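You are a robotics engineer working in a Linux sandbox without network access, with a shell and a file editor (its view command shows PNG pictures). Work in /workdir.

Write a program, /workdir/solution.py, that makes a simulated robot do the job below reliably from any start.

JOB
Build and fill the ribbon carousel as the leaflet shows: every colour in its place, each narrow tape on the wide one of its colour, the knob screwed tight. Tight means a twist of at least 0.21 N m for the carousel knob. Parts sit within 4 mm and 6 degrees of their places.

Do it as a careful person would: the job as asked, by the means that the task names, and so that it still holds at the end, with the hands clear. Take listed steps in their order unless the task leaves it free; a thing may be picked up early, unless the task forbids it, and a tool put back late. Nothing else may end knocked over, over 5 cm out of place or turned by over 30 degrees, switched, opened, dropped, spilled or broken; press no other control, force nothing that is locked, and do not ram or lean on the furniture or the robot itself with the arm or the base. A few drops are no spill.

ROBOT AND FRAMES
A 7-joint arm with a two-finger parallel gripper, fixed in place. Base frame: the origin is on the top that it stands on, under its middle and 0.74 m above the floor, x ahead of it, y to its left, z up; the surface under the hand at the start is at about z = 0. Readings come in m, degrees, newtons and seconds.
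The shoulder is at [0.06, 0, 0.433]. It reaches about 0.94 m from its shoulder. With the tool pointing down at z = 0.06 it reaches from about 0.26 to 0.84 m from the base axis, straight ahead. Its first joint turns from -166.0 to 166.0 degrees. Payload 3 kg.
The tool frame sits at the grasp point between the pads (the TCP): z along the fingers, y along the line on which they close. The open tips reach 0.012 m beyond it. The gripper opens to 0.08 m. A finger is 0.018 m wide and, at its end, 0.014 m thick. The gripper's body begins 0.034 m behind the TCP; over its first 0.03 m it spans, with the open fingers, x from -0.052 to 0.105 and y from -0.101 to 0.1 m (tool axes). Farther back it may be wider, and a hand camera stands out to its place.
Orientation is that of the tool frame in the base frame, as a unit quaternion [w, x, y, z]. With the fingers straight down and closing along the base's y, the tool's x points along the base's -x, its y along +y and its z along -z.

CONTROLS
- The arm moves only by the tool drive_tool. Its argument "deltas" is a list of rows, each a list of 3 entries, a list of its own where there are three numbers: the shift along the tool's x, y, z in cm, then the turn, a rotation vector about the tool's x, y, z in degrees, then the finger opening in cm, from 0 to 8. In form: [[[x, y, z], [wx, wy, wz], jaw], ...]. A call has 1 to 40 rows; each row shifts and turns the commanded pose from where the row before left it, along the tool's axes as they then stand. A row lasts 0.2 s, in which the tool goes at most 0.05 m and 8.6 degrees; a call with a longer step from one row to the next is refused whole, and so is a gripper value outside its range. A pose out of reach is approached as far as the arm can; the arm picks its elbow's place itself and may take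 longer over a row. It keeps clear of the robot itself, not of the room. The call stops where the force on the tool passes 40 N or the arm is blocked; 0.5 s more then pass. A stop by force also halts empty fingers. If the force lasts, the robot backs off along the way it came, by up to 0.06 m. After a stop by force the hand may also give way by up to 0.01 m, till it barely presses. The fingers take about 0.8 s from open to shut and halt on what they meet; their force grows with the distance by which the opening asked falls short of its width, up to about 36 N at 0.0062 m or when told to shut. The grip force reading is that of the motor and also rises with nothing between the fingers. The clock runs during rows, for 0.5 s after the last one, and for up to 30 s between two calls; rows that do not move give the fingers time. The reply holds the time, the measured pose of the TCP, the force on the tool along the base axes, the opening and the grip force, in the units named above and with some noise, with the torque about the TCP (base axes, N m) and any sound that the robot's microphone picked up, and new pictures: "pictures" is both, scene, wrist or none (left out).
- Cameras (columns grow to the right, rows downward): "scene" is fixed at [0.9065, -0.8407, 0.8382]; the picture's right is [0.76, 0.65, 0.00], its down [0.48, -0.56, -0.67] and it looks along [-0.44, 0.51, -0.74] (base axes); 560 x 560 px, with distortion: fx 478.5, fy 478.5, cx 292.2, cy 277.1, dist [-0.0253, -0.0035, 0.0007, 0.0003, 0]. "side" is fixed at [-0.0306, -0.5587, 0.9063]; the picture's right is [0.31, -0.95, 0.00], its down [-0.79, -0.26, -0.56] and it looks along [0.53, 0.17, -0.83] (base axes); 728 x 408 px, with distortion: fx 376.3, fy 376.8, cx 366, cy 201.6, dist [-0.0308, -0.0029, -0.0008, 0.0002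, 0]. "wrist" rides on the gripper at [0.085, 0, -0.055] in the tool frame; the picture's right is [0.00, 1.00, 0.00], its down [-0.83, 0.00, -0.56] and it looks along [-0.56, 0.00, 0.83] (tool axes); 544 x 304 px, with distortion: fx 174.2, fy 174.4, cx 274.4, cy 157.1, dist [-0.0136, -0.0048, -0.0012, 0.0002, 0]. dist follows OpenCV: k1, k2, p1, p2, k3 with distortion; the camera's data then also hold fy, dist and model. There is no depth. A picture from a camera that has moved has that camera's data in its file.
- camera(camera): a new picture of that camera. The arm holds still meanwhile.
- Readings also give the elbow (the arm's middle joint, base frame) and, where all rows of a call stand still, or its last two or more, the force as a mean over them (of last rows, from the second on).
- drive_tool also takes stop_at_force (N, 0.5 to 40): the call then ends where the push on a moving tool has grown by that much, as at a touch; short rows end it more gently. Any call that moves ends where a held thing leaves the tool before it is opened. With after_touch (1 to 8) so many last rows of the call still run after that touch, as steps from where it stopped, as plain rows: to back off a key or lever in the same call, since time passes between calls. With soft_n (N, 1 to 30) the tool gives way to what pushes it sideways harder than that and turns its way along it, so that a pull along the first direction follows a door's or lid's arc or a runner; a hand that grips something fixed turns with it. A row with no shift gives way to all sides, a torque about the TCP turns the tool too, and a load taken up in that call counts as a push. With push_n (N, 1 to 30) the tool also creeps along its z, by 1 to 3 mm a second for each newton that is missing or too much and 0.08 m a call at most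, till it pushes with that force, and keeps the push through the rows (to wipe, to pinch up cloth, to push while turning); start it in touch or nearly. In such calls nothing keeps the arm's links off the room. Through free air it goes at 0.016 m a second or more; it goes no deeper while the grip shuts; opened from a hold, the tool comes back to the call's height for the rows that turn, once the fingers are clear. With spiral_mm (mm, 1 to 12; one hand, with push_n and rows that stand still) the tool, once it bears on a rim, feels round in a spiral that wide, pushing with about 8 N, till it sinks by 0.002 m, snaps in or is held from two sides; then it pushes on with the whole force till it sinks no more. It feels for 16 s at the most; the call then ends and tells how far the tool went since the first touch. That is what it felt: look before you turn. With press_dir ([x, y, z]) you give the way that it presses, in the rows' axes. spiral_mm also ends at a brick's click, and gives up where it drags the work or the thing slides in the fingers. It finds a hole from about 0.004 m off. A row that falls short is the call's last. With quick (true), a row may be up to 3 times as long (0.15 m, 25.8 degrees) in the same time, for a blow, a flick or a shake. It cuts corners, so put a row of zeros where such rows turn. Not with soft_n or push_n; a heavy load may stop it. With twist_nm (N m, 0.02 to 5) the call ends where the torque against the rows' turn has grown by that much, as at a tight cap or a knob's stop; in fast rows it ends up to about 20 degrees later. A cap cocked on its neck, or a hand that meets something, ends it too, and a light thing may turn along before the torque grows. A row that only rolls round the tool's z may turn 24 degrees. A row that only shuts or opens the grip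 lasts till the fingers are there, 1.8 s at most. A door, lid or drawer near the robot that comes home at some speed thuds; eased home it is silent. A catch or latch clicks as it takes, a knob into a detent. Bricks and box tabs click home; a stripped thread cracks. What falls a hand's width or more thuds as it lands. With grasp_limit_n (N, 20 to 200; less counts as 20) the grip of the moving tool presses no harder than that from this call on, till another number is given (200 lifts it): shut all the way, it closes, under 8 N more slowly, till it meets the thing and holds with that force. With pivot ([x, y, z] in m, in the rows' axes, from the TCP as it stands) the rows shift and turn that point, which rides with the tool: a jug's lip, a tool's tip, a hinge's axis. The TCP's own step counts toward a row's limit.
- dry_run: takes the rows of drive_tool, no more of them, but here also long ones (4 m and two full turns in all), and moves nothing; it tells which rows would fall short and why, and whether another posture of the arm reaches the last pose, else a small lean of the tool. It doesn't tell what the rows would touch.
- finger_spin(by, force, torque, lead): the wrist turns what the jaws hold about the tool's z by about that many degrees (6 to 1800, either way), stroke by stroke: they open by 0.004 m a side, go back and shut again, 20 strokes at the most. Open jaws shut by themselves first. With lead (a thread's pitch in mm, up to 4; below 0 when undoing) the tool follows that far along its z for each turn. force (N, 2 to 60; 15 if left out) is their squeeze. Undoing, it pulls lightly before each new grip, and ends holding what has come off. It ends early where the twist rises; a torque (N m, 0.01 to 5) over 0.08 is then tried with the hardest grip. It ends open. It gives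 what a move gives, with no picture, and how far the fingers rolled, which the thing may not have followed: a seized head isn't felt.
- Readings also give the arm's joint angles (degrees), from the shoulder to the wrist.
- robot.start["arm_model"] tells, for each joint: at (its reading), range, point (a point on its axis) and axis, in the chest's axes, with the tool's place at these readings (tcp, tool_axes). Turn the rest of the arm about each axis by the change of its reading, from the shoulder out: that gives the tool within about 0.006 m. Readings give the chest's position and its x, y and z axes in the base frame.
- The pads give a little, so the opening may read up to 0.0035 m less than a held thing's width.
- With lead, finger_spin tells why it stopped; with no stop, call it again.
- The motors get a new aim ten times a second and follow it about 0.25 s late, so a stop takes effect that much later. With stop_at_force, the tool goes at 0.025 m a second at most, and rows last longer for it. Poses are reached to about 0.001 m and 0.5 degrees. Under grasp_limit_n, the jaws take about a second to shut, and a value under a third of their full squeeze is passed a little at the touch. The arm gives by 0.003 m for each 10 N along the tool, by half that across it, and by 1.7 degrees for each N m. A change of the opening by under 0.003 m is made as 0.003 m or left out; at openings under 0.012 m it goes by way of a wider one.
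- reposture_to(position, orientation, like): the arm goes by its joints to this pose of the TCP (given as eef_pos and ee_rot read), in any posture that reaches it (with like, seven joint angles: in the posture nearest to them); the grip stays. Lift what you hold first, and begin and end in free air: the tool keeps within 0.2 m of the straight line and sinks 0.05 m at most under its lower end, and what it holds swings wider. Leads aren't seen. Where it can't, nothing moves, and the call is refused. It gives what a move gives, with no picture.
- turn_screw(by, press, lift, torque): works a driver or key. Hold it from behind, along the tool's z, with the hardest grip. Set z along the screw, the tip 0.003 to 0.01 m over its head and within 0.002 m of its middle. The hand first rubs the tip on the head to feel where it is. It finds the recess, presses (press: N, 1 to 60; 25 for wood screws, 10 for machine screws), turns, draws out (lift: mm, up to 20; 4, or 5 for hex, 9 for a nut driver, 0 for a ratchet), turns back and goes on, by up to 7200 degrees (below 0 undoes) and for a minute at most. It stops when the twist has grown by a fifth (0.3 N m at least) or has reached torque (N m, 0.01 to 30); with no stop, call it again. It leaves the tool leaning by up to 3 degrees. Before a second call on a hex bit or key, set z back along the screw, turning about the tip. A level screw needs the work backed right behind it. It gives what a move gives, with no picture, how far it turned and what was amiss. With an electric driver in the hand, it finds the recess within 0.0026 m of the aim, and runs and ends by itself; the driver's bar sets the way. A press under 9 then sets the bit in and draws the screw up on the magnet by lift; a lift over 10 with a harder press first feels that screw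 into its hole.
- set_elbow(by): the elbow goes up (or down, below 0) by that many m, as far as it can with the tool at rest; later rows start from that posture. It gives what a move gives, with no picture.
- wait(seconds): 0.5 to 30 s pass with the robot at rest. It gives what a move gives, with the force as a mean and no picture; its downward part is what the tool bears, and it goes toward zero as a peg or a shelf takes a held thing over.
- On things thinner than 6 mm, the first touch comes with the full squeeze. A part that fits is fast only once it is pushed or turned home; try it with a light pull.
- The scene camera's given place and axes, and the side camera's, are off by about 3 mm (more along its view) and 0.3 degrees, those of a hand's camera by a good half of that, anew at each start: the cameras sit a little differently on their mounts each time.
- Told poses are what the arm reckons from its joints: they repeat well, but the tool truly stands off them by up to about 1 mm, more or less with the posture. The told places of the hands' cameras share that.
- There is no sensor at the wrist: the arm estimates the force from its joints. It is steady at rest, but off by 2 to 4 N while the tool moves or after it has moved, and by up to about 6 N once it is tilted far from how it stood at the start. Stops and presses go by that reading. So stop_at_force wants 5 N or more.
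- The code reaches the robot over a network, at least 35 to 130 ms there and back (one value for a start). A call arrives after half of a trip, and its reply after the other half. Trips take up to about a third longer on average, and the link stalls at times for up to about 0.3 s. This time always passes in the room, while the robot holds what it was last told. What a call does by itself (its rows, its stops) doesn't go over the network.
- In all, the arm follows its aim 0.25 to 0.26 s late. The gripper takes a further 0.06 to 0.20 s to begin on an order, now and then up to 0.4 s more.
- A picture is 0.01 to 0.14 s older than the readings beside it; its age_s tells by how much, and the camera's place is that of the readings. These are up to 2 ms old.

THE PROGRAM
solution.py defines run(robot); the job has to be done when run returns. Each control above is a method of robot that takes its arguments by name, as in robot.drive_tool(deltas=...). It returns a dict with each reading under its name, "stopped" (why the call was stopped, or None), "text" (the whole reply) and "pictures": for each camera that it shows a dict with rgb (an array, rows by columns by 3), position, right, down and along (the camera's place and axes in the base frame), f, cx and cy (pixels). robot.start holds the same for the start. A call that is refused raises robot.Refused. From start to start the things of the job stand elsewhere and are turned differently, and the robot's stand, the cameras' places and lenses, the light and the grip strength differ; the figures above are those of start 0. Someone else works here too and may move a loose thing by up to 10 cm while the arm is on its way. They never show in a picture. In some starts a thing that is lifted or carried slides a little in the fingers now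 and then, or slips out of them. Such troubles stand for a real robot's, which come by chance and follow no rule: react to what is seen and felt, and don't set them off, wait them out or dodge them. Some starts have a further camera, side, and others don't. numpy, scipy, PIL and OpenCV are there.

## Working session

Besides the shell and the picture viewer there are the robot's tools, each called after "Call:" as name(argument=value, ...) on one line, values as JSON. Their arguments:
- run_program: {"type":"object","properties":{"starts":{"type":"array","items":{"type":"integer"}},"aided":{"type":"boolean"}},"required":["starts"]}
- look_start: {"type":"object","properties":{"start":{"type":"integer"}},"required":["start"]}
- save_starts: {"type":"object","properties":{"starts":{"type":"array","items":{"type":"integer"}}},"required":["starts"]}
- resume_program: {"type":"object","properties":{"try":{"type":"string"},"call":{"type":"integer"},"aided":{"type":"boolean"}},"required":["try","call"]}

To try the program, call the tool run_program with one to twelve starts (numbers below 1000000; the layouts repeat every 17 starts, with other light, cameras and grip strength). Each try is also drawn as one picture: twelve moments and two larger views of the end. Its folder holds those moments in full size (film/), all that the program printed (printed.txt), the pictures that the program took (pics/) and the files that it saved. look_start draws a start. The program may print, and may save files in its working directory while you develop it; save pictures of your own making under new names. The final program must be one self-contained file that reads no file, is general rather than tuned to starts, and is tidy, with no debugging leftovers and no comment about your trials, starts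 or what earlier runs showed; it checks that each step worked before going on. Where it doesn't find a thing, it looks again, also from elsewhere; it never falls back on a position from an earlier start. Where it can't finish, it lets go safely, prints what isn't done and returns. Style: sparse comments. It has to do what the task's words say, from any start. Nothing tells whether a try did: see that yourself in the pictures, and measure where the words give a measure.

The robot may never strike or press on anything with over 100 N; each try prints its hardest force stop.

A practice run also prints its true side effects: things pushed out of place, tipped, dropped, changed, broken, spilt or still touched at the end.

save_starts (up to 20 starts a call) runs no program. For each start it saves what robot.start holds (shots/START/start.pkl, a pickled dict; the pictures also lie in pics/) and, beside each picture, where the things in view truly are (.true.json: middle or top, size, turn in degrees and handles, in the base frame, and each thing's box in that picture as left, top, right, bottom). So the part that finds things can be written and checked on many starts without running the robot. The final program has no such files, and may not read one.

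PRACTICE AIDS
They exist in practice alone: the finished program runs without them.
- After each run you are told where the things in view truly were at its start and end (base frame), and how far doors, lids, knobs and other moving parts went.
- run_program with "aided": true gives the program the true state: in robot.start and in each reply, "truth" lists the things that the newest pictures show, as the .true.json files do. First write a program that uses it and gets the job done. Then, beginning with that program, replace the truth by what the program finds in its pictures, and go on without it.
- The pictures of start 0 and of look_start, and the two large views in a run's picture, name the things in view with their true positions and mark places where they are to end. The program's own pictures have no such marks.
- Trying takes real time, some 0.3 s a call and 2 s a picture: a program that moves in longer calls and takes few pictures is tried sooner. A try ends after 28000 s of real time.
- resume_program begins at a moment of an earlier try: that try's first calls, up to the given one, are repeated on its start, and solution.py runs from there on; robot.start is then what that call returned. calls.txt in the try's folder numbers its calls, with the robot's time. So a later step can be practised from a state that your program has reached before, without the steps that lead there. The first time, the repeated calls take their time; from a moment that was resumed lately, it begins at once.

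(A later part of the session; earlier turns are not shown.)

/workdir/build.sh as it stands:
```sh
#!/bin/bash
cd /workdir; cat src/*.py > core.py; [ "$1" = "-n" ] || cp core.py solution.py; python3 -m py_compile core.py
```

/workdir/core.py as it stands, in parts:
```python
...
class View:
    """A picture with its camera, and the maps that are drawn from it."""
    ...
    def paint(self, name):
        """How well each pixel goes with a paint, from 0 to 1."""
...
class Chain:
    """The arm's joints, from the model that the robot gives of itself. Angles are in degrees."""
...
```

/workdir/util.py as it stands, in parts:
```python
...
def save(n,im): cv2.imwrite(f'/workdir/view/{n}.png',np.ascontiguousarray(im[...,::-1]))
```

Call:
run_program(starts=[89,90,91,92,93,94,95,96,97,98,99,100])

```text
start 89: the program ran to its end; ended at 815 s after 375 calls; force stops 0; side effects: none; picture: runs/042_start89/film.png
truly, at the start (base frame, m): spool dowel middle [0.428, -0.458, 0.038], turned 90.0 degrees; ribbon spool middle [0.194, -0.547, 0.022], turned -147.0 degrees; spool dowel middle [0.428, -0.413, 0.038], turned 90.0 degrees; ribbon spool middle [0.486, -0.373, 0.022], turned 117.0 degrees; spool dowel middle [0.428, -0.368, 0.038], turned 90.0 degrees; ribbon spool middle [0.481, -0.27, 0.022], turned -18.0 degrees; spool dowel middle [0.428, -0.323, 0.038], turned 90.0 degrees; ribbon spool middle [0.308, -0.54, 0.022], turned 90.0 degrees; carousel deck middle [0.253, -0.68, 0.035], turned 90.0 degrees; wide washi tape roll middle [0.353, -0.243, 0.022], turned 13.0 degrees; narrow washi tape roll middle [0.4, -0.597, 0.017], turned -14.0 degrees; wide washi tape roll middle [0.399, -0.692, 0.022], turned -53.0 degrees; narrow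 washi tape roll middle [0.187, -0.166, 0.017], turned -59.0 degrees; wide washi tape roll middle [0.262, -0.012, 0.022], turned 70.0 degrees; narrow washi tape roll middle [0.487, -0.16, 0.017], turned -28.0 degrees; wide washi tape roll middle [0.406, -0.128, 0.022], turned 147.0 degrees
truly, at the end (base frame, m): spool dowel middle [0.273, -0.327, 0.044], turned -96.0 degrees; ribbon spool middle [0.272, -0.327, 0.044], turned 114.0 degrees; spool dowel middle [0.211, -0.389, 0.044], turned 83.0 degrees; ribbon spool middle [0.211, -0.39, 0.044], turned -7.0 degrees; spool dowel middle [0.273, -0.451, 0.044], turned -173.0 degrees; ribbon spool middle [0.273, -0.452, 0.044], turned 158.0 degrees; spool dowel middle [0.336, -0.39, 0.044], turned -78.0 degrees; ribbon spool middle [0.337, -0.39, 0.044], turned 60.0 degrees; carousel deck middle [0.274, -0.389, 0.088], turned 90.0 degrees; wide washi tape roll middle [0.236, -0.352, 0.081], turned 24.0 degrees; narrow washi tape roll middle [0.235, -0.352, 0.101], turned -93.0 degrees; wide washi tape roll middle [0.236, -0.427, 0.081], turned -93.0 degrees; narrow washi tape roll middle [0.236, -0.428, 0.101], turned -110.0 degrees; wide washi tape roll middle [0.312, -0.427, 0.082], turned 11.0 degrees; narrow washi tape roll middle [0.313, -0.428, 0.102], turned 143.0 degrees; wide washi tape roll middle [0.311, -0.351, 0.082], turned 120.0 degrees
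purple spool: the purple spool left the fingers; trying again
The carousel is built and its knob is tight.

start 90: the program ran to its end; ended at 812 s after 381 calls; force stops 0; side effects: none; picture: runs/042_start90/film.png
truly, at the start (base frame, m): spool dowel middle [0.392, -0.478, 0.038], turned 0.0 degrees; ribbon spool middle [0.31, -0.249, 0.022], turned -111.0 degrees; spool dowel middle [0.437, -0.478, 0.038], turned 0.0 degrees; ribbon spool middle [0.809, -0.384, 0.022], turned 152.0 degrees; spool dowel middle [0.482, -0.478, 0.038], turned 0.0 degrees; ribbon spool middle [0.746, -0.492, 0.022], turned -156.0 degrees; spool dowel middle [0.527, -0.478, 0.038], turned 0.0 degrees; ribbon spool middle [0.308, -0.518, 0.022], turned -57.0 degrees; carousel deck middle [0.17, -0.303, 0.035], turned 0.0 degrees; wide washi tape roll middle [0.449, -0.552, 0.019], turned -115.0 degrees; narrow washi tape roll middle [0.303, -0.443, 0.017], turned -171.0 degrees; wide washi tape roll middle [0.21, -0.499, 0.022], turned 20.0 degrees; narrow washi tape roll middle [0.765, -0.218, 0.017], turned -111.0 degrees; wide washi tape roll middle [0.607, -0.516, 0.022], turned 104.0 degrees; narrow washi tape roll middle [0.63, -0.333, 0.017], turned 0.0 degrees; wide washi tape roll middle [0.319, -0.36, 0.022], turned -93.0 degrees
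truly, at the end (base frame, m): spool dowel middle [0.522, -0.324, 0.044], turned 90.0 degrees; ribbon spool middle [0.522, -0.324, 0.044], turned -134.0 degrees; spool dowel middle [0.461, -0.261, 0.044], turned 174.0 degrees; ribbon spool middle [0.461, -0.262, 0.044], turned 43.0 degrees; spool dowel middle [0.398, -0.323, 0.044], turned 11.0 degrees; ribbon spool middle [0.399, -0.323, 0.044], turned -66.0 degrees; spool dowel middle [0.46, -0.385, 0.044], turned 140.0 degrees; ribbon spool middle [0.46, -0.386, 0.044], turned -38.0 degrees; carousel deck middle [0.46, -0.323, 0.089], turned -2.0 degrees; wide washi tape roll middle [0.5, -0.286, 0.082], turned -35.0 degrees; narrow washi tape roll middle [0.5, -0.286, 0.102], turned 148.0 degrees; wide washi tape roll middle [0.424, -0.284, 0.082], turned 48.0 degrees; narrow washi tape roll middle [0.423, -0.285, 0.102], turned 131.0 degrees; wide washi tape roll middle [0.421, -0.36, 0.082], turned 62.0 degrees; narrow washi tape roll middle [0.422, -0.36, 0.102], turned 7.0 degrees; wide washi tape roll middle [0.498, -0.363, 0.082], turned -35.0 degrees
deck: the deck left the fingers; trying again
Stopped: a step of the leaflet could not be finished.
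Not done: narrow green tape, sleeve, knob.

start 91: the program ran to its end; ended at 800 s after 362 calls; force stops 0; side effects: none; picture: runs/042_start91/film.png
truly, at the start (base frame, m): spool dowel middle [0.342, -0.478, 0.038], turned 0.0 degrees; ribbon spool middle [0.26, -0.268, 0.022], turned 0.0 degrees; spool dowel middle [0.387, -0.478, 0.038], turned 0.0 degrees; ribbon spool middle [0.607, -0.5, 0.022], turned -4.0 degrees; spool dowel middle [0.432, -0.478, 0.038], turned 0.0 degrees; ribbon spool middle [0.553, -0.261, 0.022], turned 171.0 degrees; spool dowel middle [0.477, -0.478, 0.038], turned 0.0 degrees; ribbon spool middle [0.471, -0.541, 0.022], turned -160.0 degrees; carousel deck middle [0.12, -0.303, 0.035], turned 0.0 degrees; wide washi tape roll middle [0.708, -0.206, 0.02], turned -3.0 degrees; narrow washi tape roll middle [0.265, -0.479, 0.017], turned 158.0 degrees; wide washi tape roll middle [0.024, -0.475, 0.02], turned 160.0 degrees; narrow washi tape roll middle [0.558, -0.341, 0.017], turned -79.0 degrees; wide washi tape roll middle [0.803, -0.252, 0.018], turned 165.0 degrees; narrow washi tape roll middle [0.369, -0.537, 0.017], turned 96.0 degrees; wide washi tape roll middle [0.693, -0.516, 0.022], turned 63.0 degrees
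truly, at the end (base frame, m): spool dowel middle [0.472, -0.323, 0.044], turned 91.0 degrees; ribbon spool middle [0.471, -0.323, 0.044], turned 10.0 degrees; spool dowel middle [0.41, -0.261, 0.044], turned 177.0 degrees; ribbon spool middle [0.409, -0.261, 0.044], turned -33.0 degrees; spool dowel middle [0.348, -0.323, 0.044], turned 3.0 degrees; ribbon spool middle [0.348, -0.325, 0.044], turned 121.0 degrees; spool dowel middle [0.41, -0.386, 0.044], turned 111.0 degrees; ribbon spool middle [0.409, -0.386, 0.044], turned -150.0 degrees; carousel deck middle [0.41, -0.323, 0.088], turned 0.0 degrees; wide washi tape roll middle [0.447, -0.286, 0.081], turned 75.0 degrees; narrow washi tape roll middle [0.448, -0.285, 0.101], turned 78.0 degrees; wide washi tape roll middle [0.372, -0.285, 0.081], turned 132.0 degrees; narrow washi tape roll middle [0.372, -0.286, 0.101], turned 133.0 degrees; wide washi tape roll middle [0.372, -0.361, 0.081], turned -97.0 degrees; narrow washi tape roll middle [0.373, -0.361, 0.101], turned 25.0 degrees; wide washi tape roll middle [0.448, -0.362, 0.081], turned -166.0 degrees
The carousel is built and its knob is tight.

start 92: the program ran to its end; ended at 775 s after 356 calls; force stops 1, the hardest at 40 N; side effects: none; picture: runs/042_start92/film.png
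truly, at the start (base frame, m): spool dowel middle [0.545, -0.06, 0.038], turned 45.0 degrees; ribbon spool middle [0.421, -0.139, 0.022], turned 45.0 degrees; spool dowel middle [0.577, -0.029, 0.038], turned 45.0 degrees; ribbon spool middle [0.642, -0.045, 0.022], turned 125.0 degrees; spool dowel middle [0.608, 0.003, 0.038], turned 45.0 degrees; ribbon spool middle [0.576, 0.213, 0.022], turned 154.0 degrees; spool dowel middle [0.64, 0.035, 0.038], turned 45.0 degrees; ribbon spool middle [0.494, -0.189, 0.022], turned 80.0 degrees; carousel deck middle [0.264, -0.094, 0.035], turned 45.0 degrees; wide washi tape roll middle [0.764, 0.238, 0.022], turned 48.0 degrees; narrow washi tape roll middle [0.584, -0.109, 0.017], turned -164.0 degrees; wide washi tape roll middle [0.385, -0.031, 0.022], turned 68.0 degrees; narrow washi tape roll middle [0.653, 0.414, 0.017], turned 113.0 degrees; wide washi tape roll middle [0.848, 0.208, 0.022], turned -47.0 degrees; narrow washi tape roll middle [0.768, 0.086, 0.017], turned -123.0 degrees; wide washi tape roll middle [0.676, 0.183, 0.022], turned -17.0 degrees
truly, at the end (base frame, m): spool dowel middle [0.527, 0.141, 0.044], turned 133.0 degrees; ribbon spool middle [0.527, 0.141, 0.044], turned 21.0 degrees; spool dowel middle [0.439, 0.14, 0.044], turned -132.0 degrees; ribbon spool middle [0.439, 0.14, 0.044], turned 1.0 degrees; spool dowel middle [0.439, 0.053, 0.044], turned 60.0 degrees; ribbon spool middle [0.44, 0.052, 0.044], turned 129.0 degrees; spool dowel middle [0.527, 0.053, 0.044], turned 150.0 degrees; ribbon spool middle [0.527, 0.052, 0.044], turned 94.0 degrees; carousel deck middle [0.483, 0.097, 0.088], turned 135.0 degrees; wide washi tape roll middle [0.483, 0.151, 0.081], turned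 -5.0 degrees; narrow washi tape roll middle [0.483, 0.151, 0.101], turned 152.0 degrees; wide washi tape roll middle [0.429, 0.097, 0.081], turned 12.0 degrees; narrow washi tape roll middle [0.43, 0.096, 0.101], turned -91.0 degrees; wide washi tape roll middle [0.483, 0.042, 0.081], turned 66.0 degrees; narrow washi tape roll middle [0.483, 0.042, 0.101], turned -149.0 degrees; wide washi tape roll middle [0.538, 0.096, 0.082], turned 119.0 degrees
The carousel is built and its knob is tight.

start 93: the program ran to its end; ended at 764 s after 355 calls; force stops 0; side effects: none; picture: runs/042_start93/film.png
truly, at the start (base frame, m): spool dowel middle [0.478, 0.343, 0.038], turned 90.0 degrees; ribbon spool middle [0.436, 0.176, 0.022], turned -142.0 degrees; spool dowel middle [0.478, 0.388, 0.038], turned 90.0 degrees; ribbon spool middle [0.269, 0.554, 0.022], turned 80.0 degrees; spool dowel middle [0.478, 0.433, 0.038], turned 90.0 degrees; ribbon spool middle [0.36, 0.646, 0.022], turned 120.0 degrees; spool dowel middle [0.478, 0.478, 0.038], turned 90.0 degrees; ribbon spool middle [0.531, 0.166, 0.022], turned -171.0 degrees; carousel deck middle [0.303, 0.12, 0.035], turned 90.0 degrees; wide washi tape roll middle [0.236, 0.787, 0.022], turned -157.0 degrees; narrow washi tape roll middle [0.55, 0.472, 0.015], turned -142.0 degrees; wide washi tape roll middle [0.464, 0.035, 0.022], turned 93.0 degrees; narrow washi tape roll middle [0.258, 0.663, 0.017], turned 57.0 degrees; wide washi tape roll middle [0.31, 0.785, 0.022], turned -177.0 degrees; narrow washi tape roll middle [0.435, 0.565, 0.017], turned -136.0 degrees; wide washi tape roll middle [0.52, 0.618, 0.022], turned -91.0 degrees
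truly, at the end (base frame, m): spool dowel middle [0.324, 0.472, 0.044], turned -172.0 degrees; ribbon spool middle [0.324, 0.472, 0.044], turned -156.0 degrees; spool dowel middle [0.262, 0.41, 0.044], turned -94.0 degrees; ribbon spool middle [0.261, 0.41, 0.044], turned 41.0 degrees; spool dowel middle [0.323, 0.348, 0.044], turned 98.0 degrees; ribbon spool middle [0.323, 0.348, 0.044], turned 61.0 degrees; spool dowel middle [0.385, 0.409, 0.044], turned -145.0 degrees; ribbon spool middle [0.385, 0.41, 0.044], turned -151.0 degrees; carousel deck middle [0.324, 0.41, 0.088], turned 88.0 degrees; wide washi tape roll middle [0.287, 0.45, 0.081], turned -9.0 degrees; narrow washi tape roll middle [0.287, 0.449, 0.101], turned -169.0 degrees; wide washi tape roll middle [0.284, 0.373, 0.081], turned 33.0 degrees; narrow washi tape roll middle [0.284, 0.373, 0.101], turned -14.0 degrees; wide washi tape roll middle [0.36, 0.37, 0.081], turned -49.0 degrees; narrow washi tape roll middle [0.36, 0.37, 0.101], turned 123.0 degrees; wide washi tape roll middle [0.363, 0.446, 0.081], turned 67.0 degrees
The carousel is built and its knob is tight.

start 94: the program ran to its end; ended at 804 s after 366 calls; force stops 0; side effects: none; picture: runs/042_start94/film.png
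truly, at the start (base frame, m): spool dowel middle [0.545, -0.06, 0.038], turned 45.0 degrees; ribbon spool middle [0.609, -0.076, 0.022], turned -76.0 degrees; spool dowel middle [0.577, -0.029, 0.038], turned 45.0 degrees; ribbon spool middle [0.614, 0.178, 0.022], turned 45.0 degrees; spool dowel middle [0.608, 0.003, 0.038], turned 45.0 degrees; ribbon spool middle [0.55, 0.242, 0.022], turned 45.0 degrees; spool dowel middle [0.64, 0.035, 0.038], turned 45.0 degrees; ribbon spool middle [0.496, -0.075, 0.022], turned 46.0 degrees; carousel deck middle [0.264, -0.094, 0.035], turned 45.0 degrees; wide washi tape roll middle [0.687, 0.359, 0.022], turned 86.0 degrees; narrow washi tape roll middle [0.39, -0.252, 0.017], turned -154.0 degrees; wide washi tape roll middle [0.392, -0.004, 0.022], turned 168.0 degrees; narrow washi tape roll middle [0.744, 0.075, 0.017], turned -117.0 degrees; wide washi tape roll middle [0.575, 0.367, 0.018], turned 12.0 degrees; narrow washi tape roll middle [0.791, 0.34, 0.014], turned -148.0 degrees; wide washi tape roll middle [0.828, 0.261, 0.022], turned 80.0 degrees
truly, at the end (base frame, m): spool dowel middle [0.526, 0.14, 0.044], turned 59.0 degrees; ribbon spool middle [0.526, 0.139, 0.044], turned 28.0 degrees; spool dowel middle [0.439, 0.141, 0.044], turned -52.0 degrees; ribbon spool middle [0.438, 0.14, 0.044], turned -50.0 degrees; spool dowel middle [0.438, 0.053, 0.044], turned 67.0 degrees; ribbon spool middle [0.437, 0.052, 0.044], turned -21.0 degrees; spool dowel middle [0.526, 0.052, 0.044], turned 149.0 degrees; ribbon spool middle [0.525, 0.051, 0.044], turned 90.0 degrees; carousel deck middle [0.482, 0.097, 0.089], turned 134.0 degrees; wide washi tape roll middle [0.484, 0.151, 0.081], turned -90.0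 degrees; narrow washi tape roll middle [0.483, 0.151, 0.101], turned 140.0 degrees; wide washi tape roll middle [0.428, 0.097, 0.081], turned 131.0 degrees; narrow washi tape roll middle [0.428, 0.097, 0.101], turned 148.0 degrees; wide washi tape roll middle [0.482, 0.043, 0.082], turned -1.0 degrees; narrow washi tape roll middle [0.482, 0.044, 0.102], turned -70.0 degrees; wide washi tape roll middle [0.536, 0.096, 0.082], turned -165.0 degrees
The carousel is built and its knob is tight.

start 95: the program ran to its end; ended at 832 s after 376 calls; force stops 0; side effects: none; picture: runs/042_start95/film.png
truly, at the start (base frame, m): spool dowel middle [0.428, -0.458, 0.038], turned 90.0 degrees; ribbon spool middle [0.253, -0.538, 0.022], turned 15.0 degrees; spool dowel middle [0.428, -0.413, 0.038], turned 90.0 degrees; ribbon spool middle [0.465, -0.169, 0.022], turned -71.0 degrees; spool dowel middle [0.428, -0.368, 0.038], turned 90.0 degrees; ribbon spool middle [0.218, -0.24, 0.022], turned 90.0 degrees; spool dowel middle [0.428, -0.323, 0.038], turned 90.0 degrees; ribbon spool middle [0.486, -0.62, 0.022], turned 34.0 degrees; carousel deck middle [0.253, -0.68, 0.035], turned 90.0 degrees; wide washi tape roll middle [0.479, -0.327, 0.022], turned -42.0 degrees; narrow washi tape roll middle [0.401, -0.548, 0.017], turned 140.0 degrees; wide washi tape roll middle [0.506, -0.48, 0.018], turned 137.0 degrees; narrow washi tape roll middle [0.218, -0.16, 0.017], turned 90.0 degrees; wide washi tape roll middle [0.352, -0.173, 0.022], turned 148.0 degrees; narrow washi tape roll middle [0.28, -0.107, 0.017], turned 177.0 degrees; wide washi tape roll middle [0.216, 0.0, 0.019], turned 15.0 degrees
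truly, at the end (base frame, m): spool dowel middle [0.273, -0.328, 0.044], turned -95.0 degrees; ribbon spool middle [0.272, -0.328, 0.044], turned -94.0 degrees; spool dowel middle [0.211, -0.39, 0.044], turned 89.0 degrees; ribbon spool middle [0.211, -0.39, 0.044], turned 178.0 degrees; spool dowel middle [0.273, -0.451, 0.044], turned 180.0 degrees; ribbon spool middle [0.272, -0.452, 0.044], turned -100.0 degrees; spool dowel middle [0.335, -0.39, 0.044], turned -80.0 degrees; ribbon spool middle [0.335, -0.39, 0.044], turned 33.0 degrees; carousel deck middle [0.273, -0.39, 0.088], turned 89.0 degrees; wide washi tape roll middle [0.236, -0.352, 0.081], turned -73.0 degrees; narrow washi tape roll middle [0.236, -0.352, 0.101], turned 68.0 degrees; wide washi tape roll middle [0.234, -0.427, 0.081], turned 127.0 degrees; narrow washi tape roll middle [0.234, -0.427, 0.101], turned 160.0 degrees; wide washi tape roll middle [0.311, -0.428, 0.082], turned 115.0 degrees; narrow washi tape roll middle [0.311, -0.429, 0.102], turned 26.0 degrees; wide washi tape roll middle [0.312, -0.353, 0.082], turned 46.0 degrees
wide green tape: the arm did not get through; trying again
The carousel is built and its knob is tight.

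start 96: the program ran to its end; ended at 797 s after 365 calls; force stops 1, the hardest at 40 N; side effects: none; picture: runs/042_start96/film.png
truly, at the start (base frame, m): spool dowel middle [0.545, -0.06, 0.038], turned 45.0 degrees; ribbon spool middle [0.348, 0.0, 0.022], turned 146.0 degrees; spool dowel middle [0.577, -0.029, 0.038], turned 45.0 degrees; ribbon spool middle [0.663, -0.025, 0.022], turned 60.0 degrees; spool dowel middle [0.608, 0.003, 0.038], turned 45.0 degrees; ribbon spool middle [0.759, 0.221, 0.022], turned 144.0 degrees; spool dowel middle [0.64, 0.035, 0.038], turned 45.0 degrees; ribbon spool middle [0.614, -0.081, 0.022], turned 40.0 degrees; carousel deck middle [0.264, -0.094, 0.035], turned 45.0 degrees; wide washi tape roll middle [0.762, 0.093, 0.022], turned 112.0 degrees; narrow washi tape roll middle [0.557, 0.226, 0.017], turned -20.0 degrees; wide washi tape roll middle [0.511, -0.172, 0.022], turned -21.0 degrees; narrow washi tape roll middle [0.783, 0.345, 0.014], turned -35.0 degrees; wide washi tape roll middle [0.693, 0.386, 0.022], turned -33.0 degrees; narrow washi tape roll middle [0.647, 0.272, 0.017], turned 33.0 degrees; wide washi tape roll middle [0.665, 0.072, 0.022], turned -131.0 degrees
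truly, at the end (base frame, m): spool dowel middle [0.527, 0.14, 0.044], turned 119.0 degrees; ribbon spool middle [0.526, 0.141, 0.044], turned 147.0 degrees; spool dowel middle [0.44, 0.14, 0.044], turned -126.0 degrees; ribbon spool middle [0.439, 0.139, 0.044], turned -64.0 degrees; spool dowel middle [0.439, 0.053, 0.044], turned 62.0 degrees; ribbon spool middle [0.44, 0.054, 0.044], turned 49.0 degrees; spool dowel middle [0.526, 0.053, 0.044], turned 56.0 degrees; ribbon spool middle [0.526, 0.053, 0.044], turned 45.0 degrees; carousel deck middle [0.483, 0.096, 0.088], turned 135.0 degrees; wide washi tape roll middle [0.484, 0.15, 0.081], turned 97.0 degrees; narrow washi tape roll middle [0.484, 0.15, 0.101], turned -14.0 degrees; wide washi tape roll middle [0.43, 0.096, 0.081], turned -105.0 degrees; narrow washi tape roll middle [0.43, 0.096, 0.101], turned -121.0 degrees; wide washi tape roll middle [0.484, 0.043, 0.081], turned -130.0 degrees; narrow washi tape roll middle [0.484, 0.042, 0.101], turned -75.0 degrees; wide washi tape roll middle [0.537, 0.097, 0.082], turned -17.0 degrees
The carousel is built and its knob is tight.

start 97: the program ran to its end; ended at 747 s after 360 calls; force stops 0; side effects: none; picture: runs/042_start97/film.png
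truly, at the start (base frame, m): spool dowel middle [0.478, 0.292, 0.038], turned 90.0 degrees; ribbon spool middle [0.549, 0.348, 0.021], turned 51.0 degrees; spool dowel middle [0.478, 0.337, 0.038], turned 90.0 degrees; ribbon spool middle [0.358, 0.51, 0.022], turned 90.0 degrees; spool dowel middle [0.478, 0.382, 0.038], turned 90.0 degrees; ribbon spool middle [0.262, 0.571, 0.022], turned 112.0 degrees; spool dowel middle [0.478, 0.427, 0.038], turned 90.0 degrees; ribbon spool middle [0.529, 0.113, 0.022], turned 35.0 degrees; carousel deck middle [0.308, 0.103, 0.035], turned 7.0 degrees; wide washi tape roll middle [0.364, 0.603, 0.022], turned 25.0 degrees; narrow washi tape roll middle [0.346, 0.229, 0.017], turned 83.0 degrees; wide washi tape roll middle [0.52, 0.242, 0.022], turned -43.0 degrees; narrow washi tape roll middle [0.237, 0.735, 0.017], turned -106.0 degrees; wide washi tape roll middle [0.296, 0.646, 0.022], turned -90.0 degrees; narrow washi tape roll middle [0.514, 0.568, 0.017], turned 179.0 degrees; wide washi tape roll middle [0.551, 0.502, 0.019], turned 1.0 degrees
truly, at the end (base frame, m): spool dowel middle [0.323, 0.422, 0.044], turned -176.0 degrees; ribbon spool middle [0.324, 0.422, 0.044], turned -102.0 degrees; spool dowel middle [0.261, 0.36, 0.044], turned -92.0 degrees; ribbon spool middle [0.261, 0.36, 0.044], turned 0.0 degrees; spool dowel middle [0.323, 0.298, 0.044], turned 98.0 degrees; ribbon spool middle [0.323, 0.298, 0.044], turned 42.0 degrees; spool dowel middle [0.385, 0.36, 0.044], turned -160.0 degrees; ribbon spool middle [0.386, 0.36, 0.044], turned 105.0 degrees; carousel deck middle [0.323, 0.36, 0.088], turned -1.0 degrees; wide washi tape roll middle [0.286, 0.399, 0.081], turned -125.0 degrees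; narrow washi tape roll middle [0.285, 0.399, 0.101], turned -18.0 degrees; wide washi tape roll middle [0.285, 0.323, 0.081], turned -104.0 degrees; narrow washi tape roll middle [0.284, 0.323, 0.101], turned 133.0 degrees; wide washi tape roll middle [0.36, 0.322, 0.082], turned -121.0 degrees; narrow washi tape roll middle [0.361, 0.322, 0.102], turned 127.0 degrees; wide washi tape roll middle [0.362, 0.398, 0.081], turned 18.0 degrees
The carousel is built and its knob is tight.

start 98: the program ran to its end; ended at 829 s after 390 calls; force stops 0; side effects: none; picture: runs/042_start98/film.png
truly, at the start (base frame, m): spool dowel middle [0.443, -0.428, 0.038], turned 0.0 degrees; ribbon spool middle [0.36, -0.218, 0.022], turned 0.0 degrees; spool dowel middle [0.488, -0.428, 0.038], turned 0.0 degrees; ribbon spool middle [0.67, -0.503, 0.02], turned -104.0 degrees; spool dowel middle [0.533, -0.428, 0.038], turned 0.0 degrees; ribbon spool middle [0.774, -0.322, 0.022], turned 23.0 degrees; spool dowel middle [0.578, -0.428, 0.038], turned 0.0 degrees; ribbon spool middle [0.482, -0.504, 0.019], turned -1.0 degrees; carousel deck middle [0.22, -0.253, 0.035], turned 0.0 degrees; wide washi tape roll middle [0.686, -0.309, 0.022], turned -30.0 degrees; narrow washi tape roll middle [0.381, -0.501, 0.014], turned -60.0 degrees; wide washi tape roll middle [0.274, -0.487, 0.022], turned -67.0 degrees; narrow washi tape roll middle [0.748, -0.233, 0.017], turned -91.0 degrees; wide washi tape roll middle [0.854, -0.285, 0.022], turned 83.0 degrees; narrow washi tape roll middle [0.676, -0.411, 0.017], turned 48.0 degrees; wide washi tape roll middle [0.359, -0.324, 0.022], turned 120.0 degrees
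truly, at the end (base frame, m): spool dowel middle [0.571, -0.274, 0.044], turned -169.0 degrees; ribbon spool middle [0.571, -0.274, 0.044], turned 70.0 degrees; spool dowel middle [0.509, -0.212, 0.044], turned 177.0 degrees; ribbon spool middle [0.509, -0.211, 0.044], turned -136.0 degrees; spool dowel middle [0.447, -0.274, 0.044], turned 12.0 degrees; ribbon spool middle [0.447, -0.275, 0.044], turned -27.0 degrees; spool dowel middle [0.509, -0.336, 0.044], turned 110.0 degrees; ribbon spool middle [0.509, -0.337, 0.044], turned 20.0 degrees; carousel deck middle [0.51, -0.274, 0.088], turned 0.0 degrees; wide washi tape roll middle [0.548, -0.235, 0.082], turned -79.0 degrees; narrow washi tape roll middle [0.548, -0.235, 0.102], turned -72.0 degrees; wide washi tape roll middle [0.472, -0.236, 0.081], turned 173.0 degrees; narrow washi tape roll middle [0.472, -0.237, 0.101], turned 160.0 degrees; wide washi tape roll middle [0.471, -0.313, 0.081], turned 171.0 degrees; narrow washi tape roll middle [0.472, -0.313, 0.101], turned -12.0 degrees; wide washi tape roll middle [0.548, -0.313, 0.082], turned -150.0 degrees
The carousel is built and its knob is tight.

start 99: the program ran to its end; ended at 771 s after 373 calls; force stops 0; side effects: none; picture: runs/042_start99/film.png
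truly, at the start (base frame, m): spool dowel middle [0.342, -0.478, 0.038], turned 0.0 degrees; ribbon spool middle [0.049, -0.447, 0.022], turned 179.0 degrees; spool dowel middle [0.387, -0.478, 0.038], turned 0.0 degrees; ribbon spool middle [0.462, -0.55, 0.02], turned 17.0 degrees; spool dowel middle [0.432, -0.478, 0.038], turned 0.0 degrees; ribbon spool middle [0.747, -0.44, 0.022], turned 3.0 degrees; spool dowel middle [0.477, -0.478, 0.038], turned 0.0 degrees; ribbon spool middle [0.26, -0.358, 0.022], turned 0.0 degrees; carousel deck middle [0.12, -0.303, 0.035], turned 0.0 degrees; wide washi tape roll middle [0.626, -0.403, 0.022], turned -18.0 degrees; narrow washi tape roll middle [0.252, -0.277, 0.017], turned -128.0 degrees; wide washi tape roll middle [0.284, -0.56, 0.018], turned 57.0 degrees; narrow washi tape roll middle [0.568, -0.245, 0.017], turned -7.0 degrees; wide washi tape roll middle [0.769, -0.233, 0.022], turned 58.0 degrees; narrow washi tape roll middle [0.647, -0.515, 0.017], turned -14.0 degrees; wide washi tape roll middle [0.559, -0.523, 0.022], turned -96.0 degrees
truly, at the end (base frame, m): spool dowel middle [0.471, -0.324, 0.044], turned 92.0 degrees; ribbon spool middle [0.471, -0.324, 0.044], turned -159.0 degrees; spool dowel middle [0.409, -0.262, 0.044], turned 170.0 degrees; ribbon spool middle [0.408, -0.262, 0.044], turned -73.0 degrees; spool dowel middle [0.347, -0.325, 0.044], turned 3.0 degrees; ribbon spool middle [0.348, -0.324, 0.044], turned 92.0 degrees; spool dowel middle [0.41, -0.386, 0.044], turned 128.0 degrees; ribbon spool middle [0.411, -0.386, 0.044], turned 30.0 degrees; carousel deck middle [0.41, -0.324, 0.088], turned 92.0 degrees; wide washi tape roll middle [0.447, -0.284, 0.081], turned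 -55.0 degrees; narrow washi tape roll middle [0.447, -0.284, 0.101], turned -177.0 degrees; wide washi tape roll middle [0.371, -0.287, 0.082], turned -39.0 degrees; narrow washi tape roll middle [0.371, -0.287, 0.102], turned -76.0 degrees; wide washi tape roll middle [0.373, -0.363, 0.081], turned -31.0 degrees; narrow washi tape roll middle [0.372, -0.363, 0.101], turned -113.0 degrees; wide washi tape roll middle [0.45, -0.362, 0.081], turned 147.0 degrees
purple spool: the purple spool left the fingers; trying again
The carousel is built and its knob is tight.

start 100: the program ran to its end; ended at 804 s after 372 calls; force stops 0; side effects: none; picture: runs/042_start100/film.png
truly, at the start (base frame, m): spool dowel middle [0.58, -0.025, 0.038], turned 45.0 degrees; ribbon spool middle [0.374, 0.073, 0.022], turned 178.0 degrees; spool dowel middle [0.612, 0.007, 0.038], turned 45.0 degrees; ribbon spool middle [0.591, 0.286, 0.022], turned 48.0 degrees; spool dowel middle [0.644, 0.039, 0.038], turned 45.0 degrees; ribbon spool middle [0.629, 0.419, 0.019], turned 126.0 degrees; spool dowel middle [0.676, 0.07, 0.038], turned 45.0 degrees; ribbon spool middle [0.415, -0.233, 0.022], turned 59.0 degrees; carousel deck middle [0.299, -0.059, 0.035], turned 45.0 degrees; wide washi tape roll middle [0.783, 0.345, 0.022], turned -70.0 degrees; narrow washi tape roll middle [0.423, 0.001, 0.017], turned -154.0 degrees; wide washi tape roll middle [0.484, -0.176, 0.022], turned 17.0 degrees; narrow washi tape roll middle [0.731, 0.222, 0.017], turned 130.0 degrees; wide washi tape roll middle [0.807, 0.249, 0.022], turned 93.0 degrees; narrow washi tape roll middle [0.622, -0.048, 0.017], turned 122.0 degrees; wide washi tape roll middle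 [0.563, -0.112, 0.022], turned -13.0 degrees
truly, at the end (base frame, m): spool dowel middle [0.562, 0.175, 0.044], turned 52.0 degrees; ribbon spool middle [0.563, 0.176, 0.044], turned 22.0 degrees; spool dowel middle [0.474, 0.176, 0.044], turned -131.0 degrees; ribbon spool middle [0.474, 0.177, 0.044], turned -108.0 degrees; spool dowel middle [0.473, 0.089, 0.044], turned 59.0 degrees; ribbon spool middle [0.472, 0.088, 0.044], turned 5.0 degrees; spool dowel middle [0.561, 0.088, 0.044], turned 152.0 degrees; ribbon spool middle [0.562, 0.087, 0.044], turned 152.0 degrees; carousel deck middle [0.518, 0.132, 0.088], turned 43.0 degrees; wide washi tape roll middle [0.52, 0.186, 0.081], turned -169.0 degrees; narrow washi tape roll middle [0.519, 0.187, 0.101], turned 130.0 degrees; wide washi tape roll middle [0.464, 0.134, 0.081], turned -51.0 degrees; narrow washi tape roll middle [0.464, 0.134, 0.101], turned 43.0 degrees; wide washi tape roll middle [0.516, 0.078, 0.081], turned 176.0 degrees; narrow washi tape roll middle [0.517, 0.079, 0.101], turned 75.0 degrees; wide washi tape roll middle [0.571, 0.13, 0.081], turned 20.0 degrees
wide pink tape: the wide pink tape left the fingers; trying again
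The carousel is built and its knob is tight.
```

```bash
cd /workdir; cp solution.py final/sol_042.py; ls runs/042_start90; ls runs/042_start90/film; ls runs/042_start90/pics | tail -3; for s in 92 96; do grep -v "drive_tool$\|camera$\|reposture_to$\|finger_spin$" runs/042_start$s/calls.txt | head; done; python3 - <<'E'
from PIL import Image
import glob
f=sorted(glob.glob('runs/042_start90/film/*.png'))
a=[Image.open(x) for x in (f[0],f[-1])]; print(a[0].size)
o=Image.new('RGB',(a[0].width*2,a[0].height))
for i,m in enumerate(a): o.paste(m,(a[0].width*i,0))
o.thumbnail((1200,600)); o.save('view/b.png')
E
```

```text
calls.txt
film
film.png
pics
printed.txt
solution.py
00_0s.png
01_55s.png
02_81s.png
03_120s.png
04_153s.png
05_197s.png
06_244s.png
07_303s.png
08_379s.png
09_524s.png
10_657s.png
11_812s.png
425_wrist.png
427_wrist.json
427_wrist.png
(640, 400)
```

View /workdir/view/b.png

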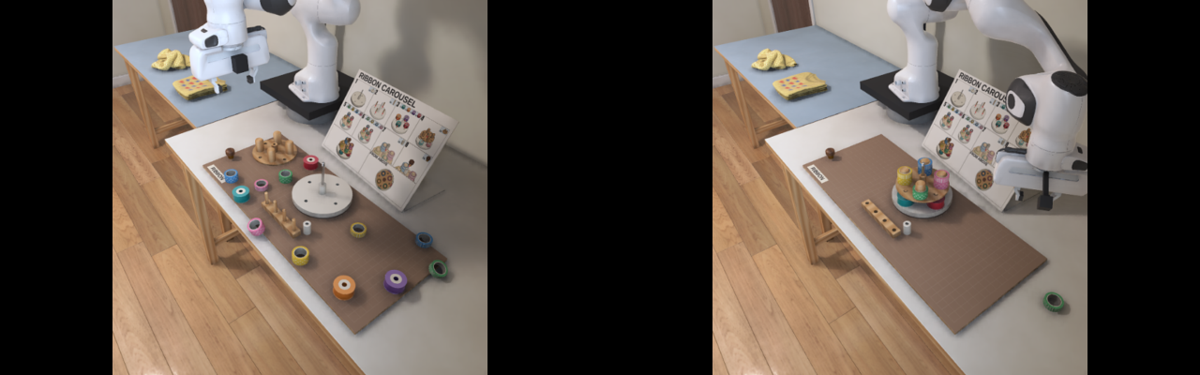

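```bash
cd /workdir; ./build.sh -n; cat > t47.py <<'E'
from vis import *
import json,glob
from PIL import Image
import core; core.debug=lambda *a:None
def load(f):
    j=json.load(open(f)); j['rgb']=np.array(Image.open(f[:-5]+'.png').convert('RGB')); return j
if __name__=='__main__':
    fs=sorted(glob.glob('runs/042_start90/pics/*wrist.json'))
    print(json.load(open(fs[-1])))
    for f in fs:
        v=View(load(f)); g=v.paint('green')
        n,lab,st,c=cv2.connectedComponentsWithStats(np.uint8(g>.5))
        for i in range(1,n):
            if st[i,4]>40:
                d=v.camera.R@np.r_[(c[i]-v.centre)/v.f,1]; p=v.camera.p+d*(0.014-v.camera.p[2])/d[2]
                if p[0]>.75 and p[0]<1.05 and -.45<p[1]<-.2: print(f[-14:],p.round(3),st[i,4],'cam',v.camera.p.round(2))
E
python3 t47.py | cut -c1-400 | head -50; python3 - <<'E'
import pickle
from core import *
s=pickle.load(open('shots/5/start.pkl','rb')); c=Chain(s); print(c.reach,c.wrist,c.low,c.high,c.shoulder); print(s['arm_model'])
E
```

```text
{'position': [0.8306, -0.3196, 0.1954], 'right': [-0.7625, -0.6471, 0.0009], 'down': [-0.5369, 0.6335, 0.557], 'along': [-0.361, 0.4243, -0.8304], 'f': 174.2, 'cx': 274.4, 'cy': 157.1, 'fy': 174.4, 'dist': [-0.0136, -0.0048, -0.0012, 0.0002, 0], 'model': 'radial', 'age_s': 0.021}
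010_wrist.json [ 0.784 -0.279  0.014] 58 cam [ 0.21 -0.54  0.28]
012_wrist.json [ 0.832 -0.272  0.014] 96 cam [ 0.45 -0.54  0.28]
015_wrist.json [ 0.843 -0.275  0.014] 100 cam [ 0.69 -0.54  0.28]
049_wrist.json [ 0.82  -0.259  0.014] 58 cam [ 0.41 -0.2   0.14]
049_wrist.json [ 0.823 -0.278  0.014] 57 cam [ 0.41 -0.2   0.14]
057_wrist.json [ 0.824 -0.259  0.014] 48 cam [ 0.41 -0.2   0.16]
057_wrist.json [ 0.825 -0.277  0.014] 50 cam [ 0.41 -0.2   0.16]
079_wrist.json [ 0.815 -0.261  0.014] 53 cam [ 0.33 -0.27  0.16]
079_wrist.json [ 0.818 -0.28   0.014] 65 cam [ 0.33 -0.27  0.16]
098_wrist.json [ 0.828 -0.281  0.014] 56 cam [ 0.4  -0.45  0.16]
110_wrist.json [ 0.826 -0.284  0.014] 67 cam [ 0.42 -0.46  0.17]
121_wrist.json [ 0.832 -0.292  0.014] 64 cam [ 0.62 -0.42  0.1 ]
121_wrist.json [ 0.84  -0.294  0.014] 177 cam [ 0.62 -0.42  0.1 ]
125_wrist.json [ 0.843 -0.28   0.014] 838 cam [ 0.75 -0.5   0.18]
127_wrist.json [ 0.837 -0.297  0.014] 626 cam [ 0.77 -0.51  0.14]
145_wrist.json [ 0.842 -0.254  0.014] 218 cam [ 0.69 -0.31  0.1 ]
145_wrist.json [ 0.838 -0.263  0.014] 152 cam [ 0.69 -0.31  0.1 ]
145_wrist.json [ 0.839 -0.269  0.014] 108 cam [ 0.69 -0.31  0.1 ]
145_wrist.json [ 0.84  -0.275  0.014] 95 cam [ 0.69 -0.31  0.1 ]
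145_wrist.json [ 0.843 -0.282  0.014] 214 cam [ 0.69 -0.31  0.1 ]
147_wrist.json [ 0.84  -0.253  0.014] 122 cam [ 0.71 -0.32  0.06]
147_wrist.json [ 0.841 -0.256  0.014] 176 cam [ 0.71 -0.32  0.06]
147_wrist.json [ 0.841 -0.261  0.014] 286 cam [ 0.71 -0.32  0.06]
147_wrist.json [ 0.841 -0.267  0.014] 215 cam [ 0.71 -0.32  0.06]
147_wrist.json [ 0.841 -0.273  0.014] 208 cam [ 0.71 -0.32  0.06]
147_wrist.json [ 0.841 -0.28   0.014] 225 cam [ 0.71 -0.32  0.06]
147_wrist.json [ 0.842 -0.285  0.014] 106 cam [ 0.71 -0.32  0.06]
193_wrist.json [ 0.76  -0.275  0.014] 76 cam [ 0.13 -0.23  0.2 ]
209_wrist.json [ 0.829 -0.271  0.014] 172 cam [ 0.45 -0.41  0.25]
216_wrist.json [ 0.824 -0.272  0.014] 211 cam [ 0.45 -0.41  0.22]
228_wrist.json [ 0.82  -0.275  0.014] 379 cam [ 0.51 -0.44  0.21]
234_wrist.json [ 0.813 -0.269  0.014] 206 cam [ 0.51 -0.45  0.19]
292_wrist.json [ 0.841 -0.268  0.014] 559 cam [ 0.72 -0.27  0.11]
295_wrist.json [ 0.887 -0.302  0.014] 397 cam [ 0.73 -0.26  0.06]
297_wrist.json [ 0.899 -0.305  0.014] 270 cam [ 0.71 -0.26  0.1 ]
308_wrist.json [ 0.873 -0.321  0.014] 88 cam [ 0.37 -0.42  0.2 ]
313_wrist.json [ 0.875 -0.326  0.014] 49 cam [ 0.36 -0.42  0.21]
317_wrist.json [ 0.905 -0.311  0.014] 1191 cam [ 0.73 -0.32  0.14]
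319_wrist.json [ 0.875 -0.316  0.014] 56 cam [ 0.73 -0.31  0.09]
319_wrist.json [ 0.89  -0.301  0.014] 1087 cam [ 0.73 -0.31  0.09]
326_wrist.json [ 0.879 -0.308  0.014] 61 cam [ 0.35 -0.22  0.19]
331_wrist.json [ 0.883 -0.308  0.014] 58 cam [ 0.35 -0.22  0.2 ]
351_wrist.json [ 0.905 -0.306  0.014] 185 cam [ 0.69 -0.24  0.2 ]
353_wrist.json [ 0.918 -0.298  0.014] 739 cam [ 0.82 -0.18  0.19]
358_wrist.json [ 0.906 -0.306  0.014] 190 cam [ 0.69 -0.24  0.2 ]
360_wrist.json [ 0.918 -0.299  0.014] 746 cam [ 0.82 -0.18  0.2 ]
364_wrist.json [ 0.907 -0.306  0.014] 195 cam [ 0.69 -0.24  0.2 ]
366_wrist.json [ 0.918 -0.299  0.014] 744 cam [ 0.82 -0.18  0.2 ]
371_wrist.json [ 0.906 -0.306  0.014] 201 cam [ 0.69 -0.24  0.2 ]
0.7193567465712368 [ 0.05358769  0.0699026  -0.20705064] [-164.  -99. -164.    6. -164.  -33. -209.] [164.  99. 164. 174. 164. 179. 119.] [5.99e-02 7.60e-05 4.33e-01]
{'at': [-52.61, -15.58, 0.04, 152.53, 0.01, 43.08, -52.5], 'range': [[-164.0, 164.0], [-99.0, 99.0], [-164.0, 164.0], [6.0, 174.0], [-164.0, 164.0], [-33.0, 179.0], [-209.0, 119.0]], 'point': [[0.06, 0.0, 0.0], [0.06, 0.0, 0.0], [0.0085, 0.0674, 0.3044], [0.0568, 0.0043, 0.3266], [0.2527, -0.2517, 0.1023], [0.2527, -0.2517, 0.1023], [0.3061, -0.3216, -0.0048]], 'axis': [[0.0, 0.0, 1.0], [0.7945, 0.6072, 0.0], [-0.1631, 0.2134, 0.9633], [0.7941, 0.6077, -0.0002], [0.4147, -0.5422, -0.7308], [0.7942, 0.6077, -0.0001], [-0.0004, 0.0004, -1.0]], 'slides': [False, False, False, False, False, False, False], 'tcp': [0.3061, -0.3216, -0.1048], 'tool_axes': [[-1.0, 0.0015, 0.0004], [0.0015, 1.0, 0.0004], [-0.0004, 0.0004, -1.0]]}
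```

```bash
cd /workdir; ./build.sh; grep -h "FORCE40" runs/0[234]*/log.txt | cut -c1-150 | tail; grep -l "FORCE40" runs/0[234]*/log.txt
```

```text
FORCE40 drive_tool 193 {}
FORCE40 drive_tool 197 {}
FORCE40 drive_tool 201 {}
FORCE40 drive_tool 205 {}
FORCE40 drive_tool 209 {}
FORCE40 drive_tool 213 {}
FORCE40 drive_tool 217 {}
FORCE40 drive_tool 350 {'stop_at_force': 8}
FORCE40 drive_tool 393 {'stop_at_force': 8}
FORCE40 reposture_to 742 {'position': [0.07971771259745067, -0.2850918746907635, 0.06614040983138703], 'like': [-146.59245521792238, 40.53327379396078
runs/026_start35/log.txt
runs/026_start38/log.txt
runs/027_start42/log.txt
runs/034_start48/log.txt
```

Call:
run_program(starts=[92,96,95])

```text
start 92: the program ran to its end; ended at 769 s after 356 calls; force stops 0; side effects: none; picture: runs/043_start92/film.png
truly, at the start (base frame, m): spool dowel middle [0.545, -0.06, 0.038], turned 45.0 degrees; ribbon spool middle [0.421, -0.139, 0.022], turned 45.0 degrees; spool dowel middle [0.577, -0.029, 0.038], turned 45.0 degrees; ribbon spool middle [0.642, -0.045, 0.022], turned 125.0 degrees; spool dowel middle [0.608, 0.003, 0.038], turned 45.0 degrees; ribbon spool middle [0.576, 0.213, 0.022], turned 154.0 degrees; spool dowel middle [0.64, 0.035, 0.038], turned 45.0 degrees; ribbon spool middle [0.494, -0.189, 0.022], turned 80.0 degrees; carousel deck middle [0.264, -0.094, 0.035], turned 45.0 degrees; wide washi tape roll middle [0.764, 0.238, 0.022], turned 48.0 degrees; narrow washi tape roll middle [0.584, -0.109, 0.017], turned -164.0 degrees; wide washi tape roll middle [0.385, -0.031, 0.022], turned 68.0 degrees; narrow washi tape roll middle [0.653, 0.414, 0.017], turned 113.0 degrees; wide washi tape roll middle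 [0.848, 0.208, 0.022], turned -47.0 degrees; narrow washi tape roll middle [0.768, 0.086, 0.017], turned -123.0 degrees; wide washi tape roll middle [0.676, 0.183, 0.022], turned -17.0 degrees
truly, at the end (base frame, m): spool dowel middle [0.526, 0.141, 0.044], turned 130.0 degrees; ribbon spool middle [0.526, 0.141, 0.044], turned 20.0 degrees; spool dowel middle [0.439, 0.14, 0.044], turned -119.0 degrees; ribbon spool middle [0.438, 0.139, 0.044], turned 1.0 degrees; spool dowel middle [0.439, 0.053, 0.044], turned 60.0 degrees; ribbon spool middle [0.439, 0.052, 0.044], turned 128.0 degrees; spool dowel middle [0.527, 0.053, 0.044], turned 153.0 degrees; ribbon spool middle [0.526, 0.053, 0.044], turned 94.0 degrees; carousel deck middle [0.483, 0.097, 0.088], turned 136.0 degrees; wide washi tape roll middle [0.482, 0.151, 0.081], turned -15.0 degrees; narrow washi tape roll middle [0.482, 0.151, 0.101], turned 153.0 degrees; wide washi tape roll middle [0.429, 0.095, 0.081], turned 14.0 degrees; narrow washi tape roll middle [0.428, 0.095, 0.101], turned -91.0 degrees; wide washi tape roll middle [0.484, 0.043, 0.082], turned 78.0 degrees; narrow washi tape roll middle [0.484, 0.042, 0.102], turned -148.0 degrees; wide washi tape roll middle [0.537, 0.098, 0.081], turned 10.0 degrees
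The carousel is built and its knob is tight.

start 96: the program ran to its end; ended at 845 s after 389 calls; force stops 0; side effects: none; picture: runs/043_start96/film.png
truly, at the start (base frame, m): spool dowel middle [0.545, -0.06, 0.038], turned 45.0 degrees; ribbon spool middle [0.348, 0.0, 0.022], turned 146.0 degrees; spool dowel middle [0.577, -0.029, 0.038], turned 45.0 degrees; ribbon spool middle [0.663, -0.025, 0.022], turned 60.0 degrees; spool dowel middle [0.608, 0.003, 0.038], turned 45.0 degrees; ribbon spool middle [0.759, 0.221, 0.022], turned 144.0 degrees; spool dowel middle [0.64, 0.035, 0.038], turned 45.0 degrees; ribbon spool middle [0.614, -0.081, 0.022], turned 40.0 degrees; carousel deck middle [0.264, -0.094, 0.035], turned 45.0 degrees; wide washi tape roll middle [0.762, 0.093, 0.022], turned 112.0 degrees; narrow washi tape roll middle [0.557, 0.226, 0.017], turned -20.0 degrees; wide washi tape roll middle [0.511, -0.172, 0.022], turned -21.0 degrees; narrow washi tape roll middle [0.783, 0.345, 0.014], turned -35.0 degrees; wide washi tape roll middle [0.693, 0.386, 0.022], turned -33.0 degrees; narrow washi tape roll middle [0.647, 0.272, 0.017], turned 33.0 degrees; wide washi tape roll middle [0.665, 0.072, 0.022], turned -131.0 degrees
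truly, at the end (base frame, m): spool dowel middle [0.528, 0.14, 0.044], turned 126.0 degrees; ribbon spool middle [0.528, 0.14, 0.044], turned 85.0 degrees; spool dowel middle [0.44, 0.14, 0.044], turned -126.0 degrees; ribbon spool middle [0.439, 0.139, 0.044], turned -64.0 degrees; spool dowel middle [0.44, 0.052, 0.044], turned 55.0 degrees; ribbon spool middle [0.44, 0.051, 0.044], turned 50.0 degrees; spool dowel middle [0.527, 0.052, 0.044], turned 62.0 degrees; ribbon spool middle [0.528, 0.052, 0.044], turned 45.0 degrees; carousel deck middle [0.484, 0.096, 0.088], turned 45.0 degrees; wide washi tape roll middle [0.484, 0.15, 0.081], turned 97.0 degrees; narrow washi tape roll middle [0.484, 0.15, 0.101], turned -3.0 degrees; wide washi tape roll middle [0.43, 0.095, 0.082], turned -101.0 degrees; narrow washi tape roll middle [0.431, 0.096, 0.102], turned -123.0 degrees; wide washi tape roll middle [0.484, 0.042, 0.082], turned -130.0 degrees; narrow washi tape roll middle [0.485, 0.042, 0.102], turned -82.0 degrees; wide washi tape roll middle [0.539, 0.096, 0.081], turned -20.0 degrees
wide green tape: the wide green tape left the fingers; trying again
The carousel is built and its knob is tight.

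start 95: the program ran to its end; ended at 833 s after 380 calls; force stops 1, the hardest at 40 N; side effects: none; picture: runs/043_start95/film.png
truly, at the start (base frame, m): spool dowel middle [0.428, -0.458, 0.038], turned 90.0 degrees; ribbon spool middle [0.253, -0.538, 0.022], turned 15.0 degrees; spool dowel middle [0.428, -0.413, 0.038], turned 90.0 degrees; ribbon spool middle [0.465, -0.169, 0.022], turned -71.0 degrees; spool dowel middle [0.428, -0.368, 0.038], turned 90.0 degrees; ribbon spool middle [0.218, -0.24, 0.022], turned 90.0 degrees; spool dowel middle [0.428, -0.323, 0.038], turned 90.0 degrees; ribbon spool middle [0.486, -0.62, 0.022], turned 34.0 degrees; carousel deck middle [0.253, -0.68, 0.035], turned 90.0 degrees; wide washi tape roll middle [0.479, -0.327, 0.022], turned -42.0 degrees; narrow washi tape roll middle [0.401, -0.548, 0.017], turned 140.0 degrees; wide washi tape roll middle [0.506, -0.48, 0.018], turned 137.0 degrees; narrow washi tape roll middle [0.218, -0.16, 0.017], turned 90.0 degrees; wide washi tape roll middle [0.352, -0.173, 0.022], turned 148.0 degrees; narrow washi tape roll middle [0.28, -0.107, 0.017], turned 177.0 degrees; wide washi tape roll middle [0.216, 0.0, 0.019], turned 15.0 degrees
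truly, at the end (base frame, m): spool dowel middle [0.273, -0.328, 0.044], turned -99.0 degrees; ribbon spool middle [0.272, -0.328, 0.044], turned -94.0 degrees; spool dowel middle [0.211, -0.39, 0.044], turned 91.0 degrees; ribbon spool middle [0.21, -0.391, 0.044], turned 178.0 degrees; spool dowel middle [0.273, -0.452, 0.044], turned -180.0 degrees; ribbon spool middle [0.272, -0.453, 0.044], turned -100.0 degrees; spool dowel middle [0.335, -0.39, 0.044], turned -80.0 degrees; ribbon spool middle [0.334, -0.39, 0.044], turned 33.0 degrees; carousel deck middle [0.273, -0.39, 0.088], turned 90.0 degrees; wide washi tape roll middle [0.236, -0.353, 0.081], turned -72.0 degrees; narrow washi tape roll middle [0.235, -0.353, 0.101], turned 70.0 degrees; wide washi tape roll middle [0.235, -0.429, 0.081], turned 128.0 degrees; narrow washi tape roll middle [0.234, -0.428, 0.101], turned 160.0 degrees; wide washi tape roll middle [0.311, -0.428, 0.082], turned 127.0 degrees; narrow washi tape roll middle [0.311, -0.428, 0.102], turned 27.0 degrees; wide washi tape roll middle [0.311, -0.353, 0.081], turned 44.0 degrees
wide green tape: the arm did not get through; trying again
The carousel is built and its knob is tight.
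```

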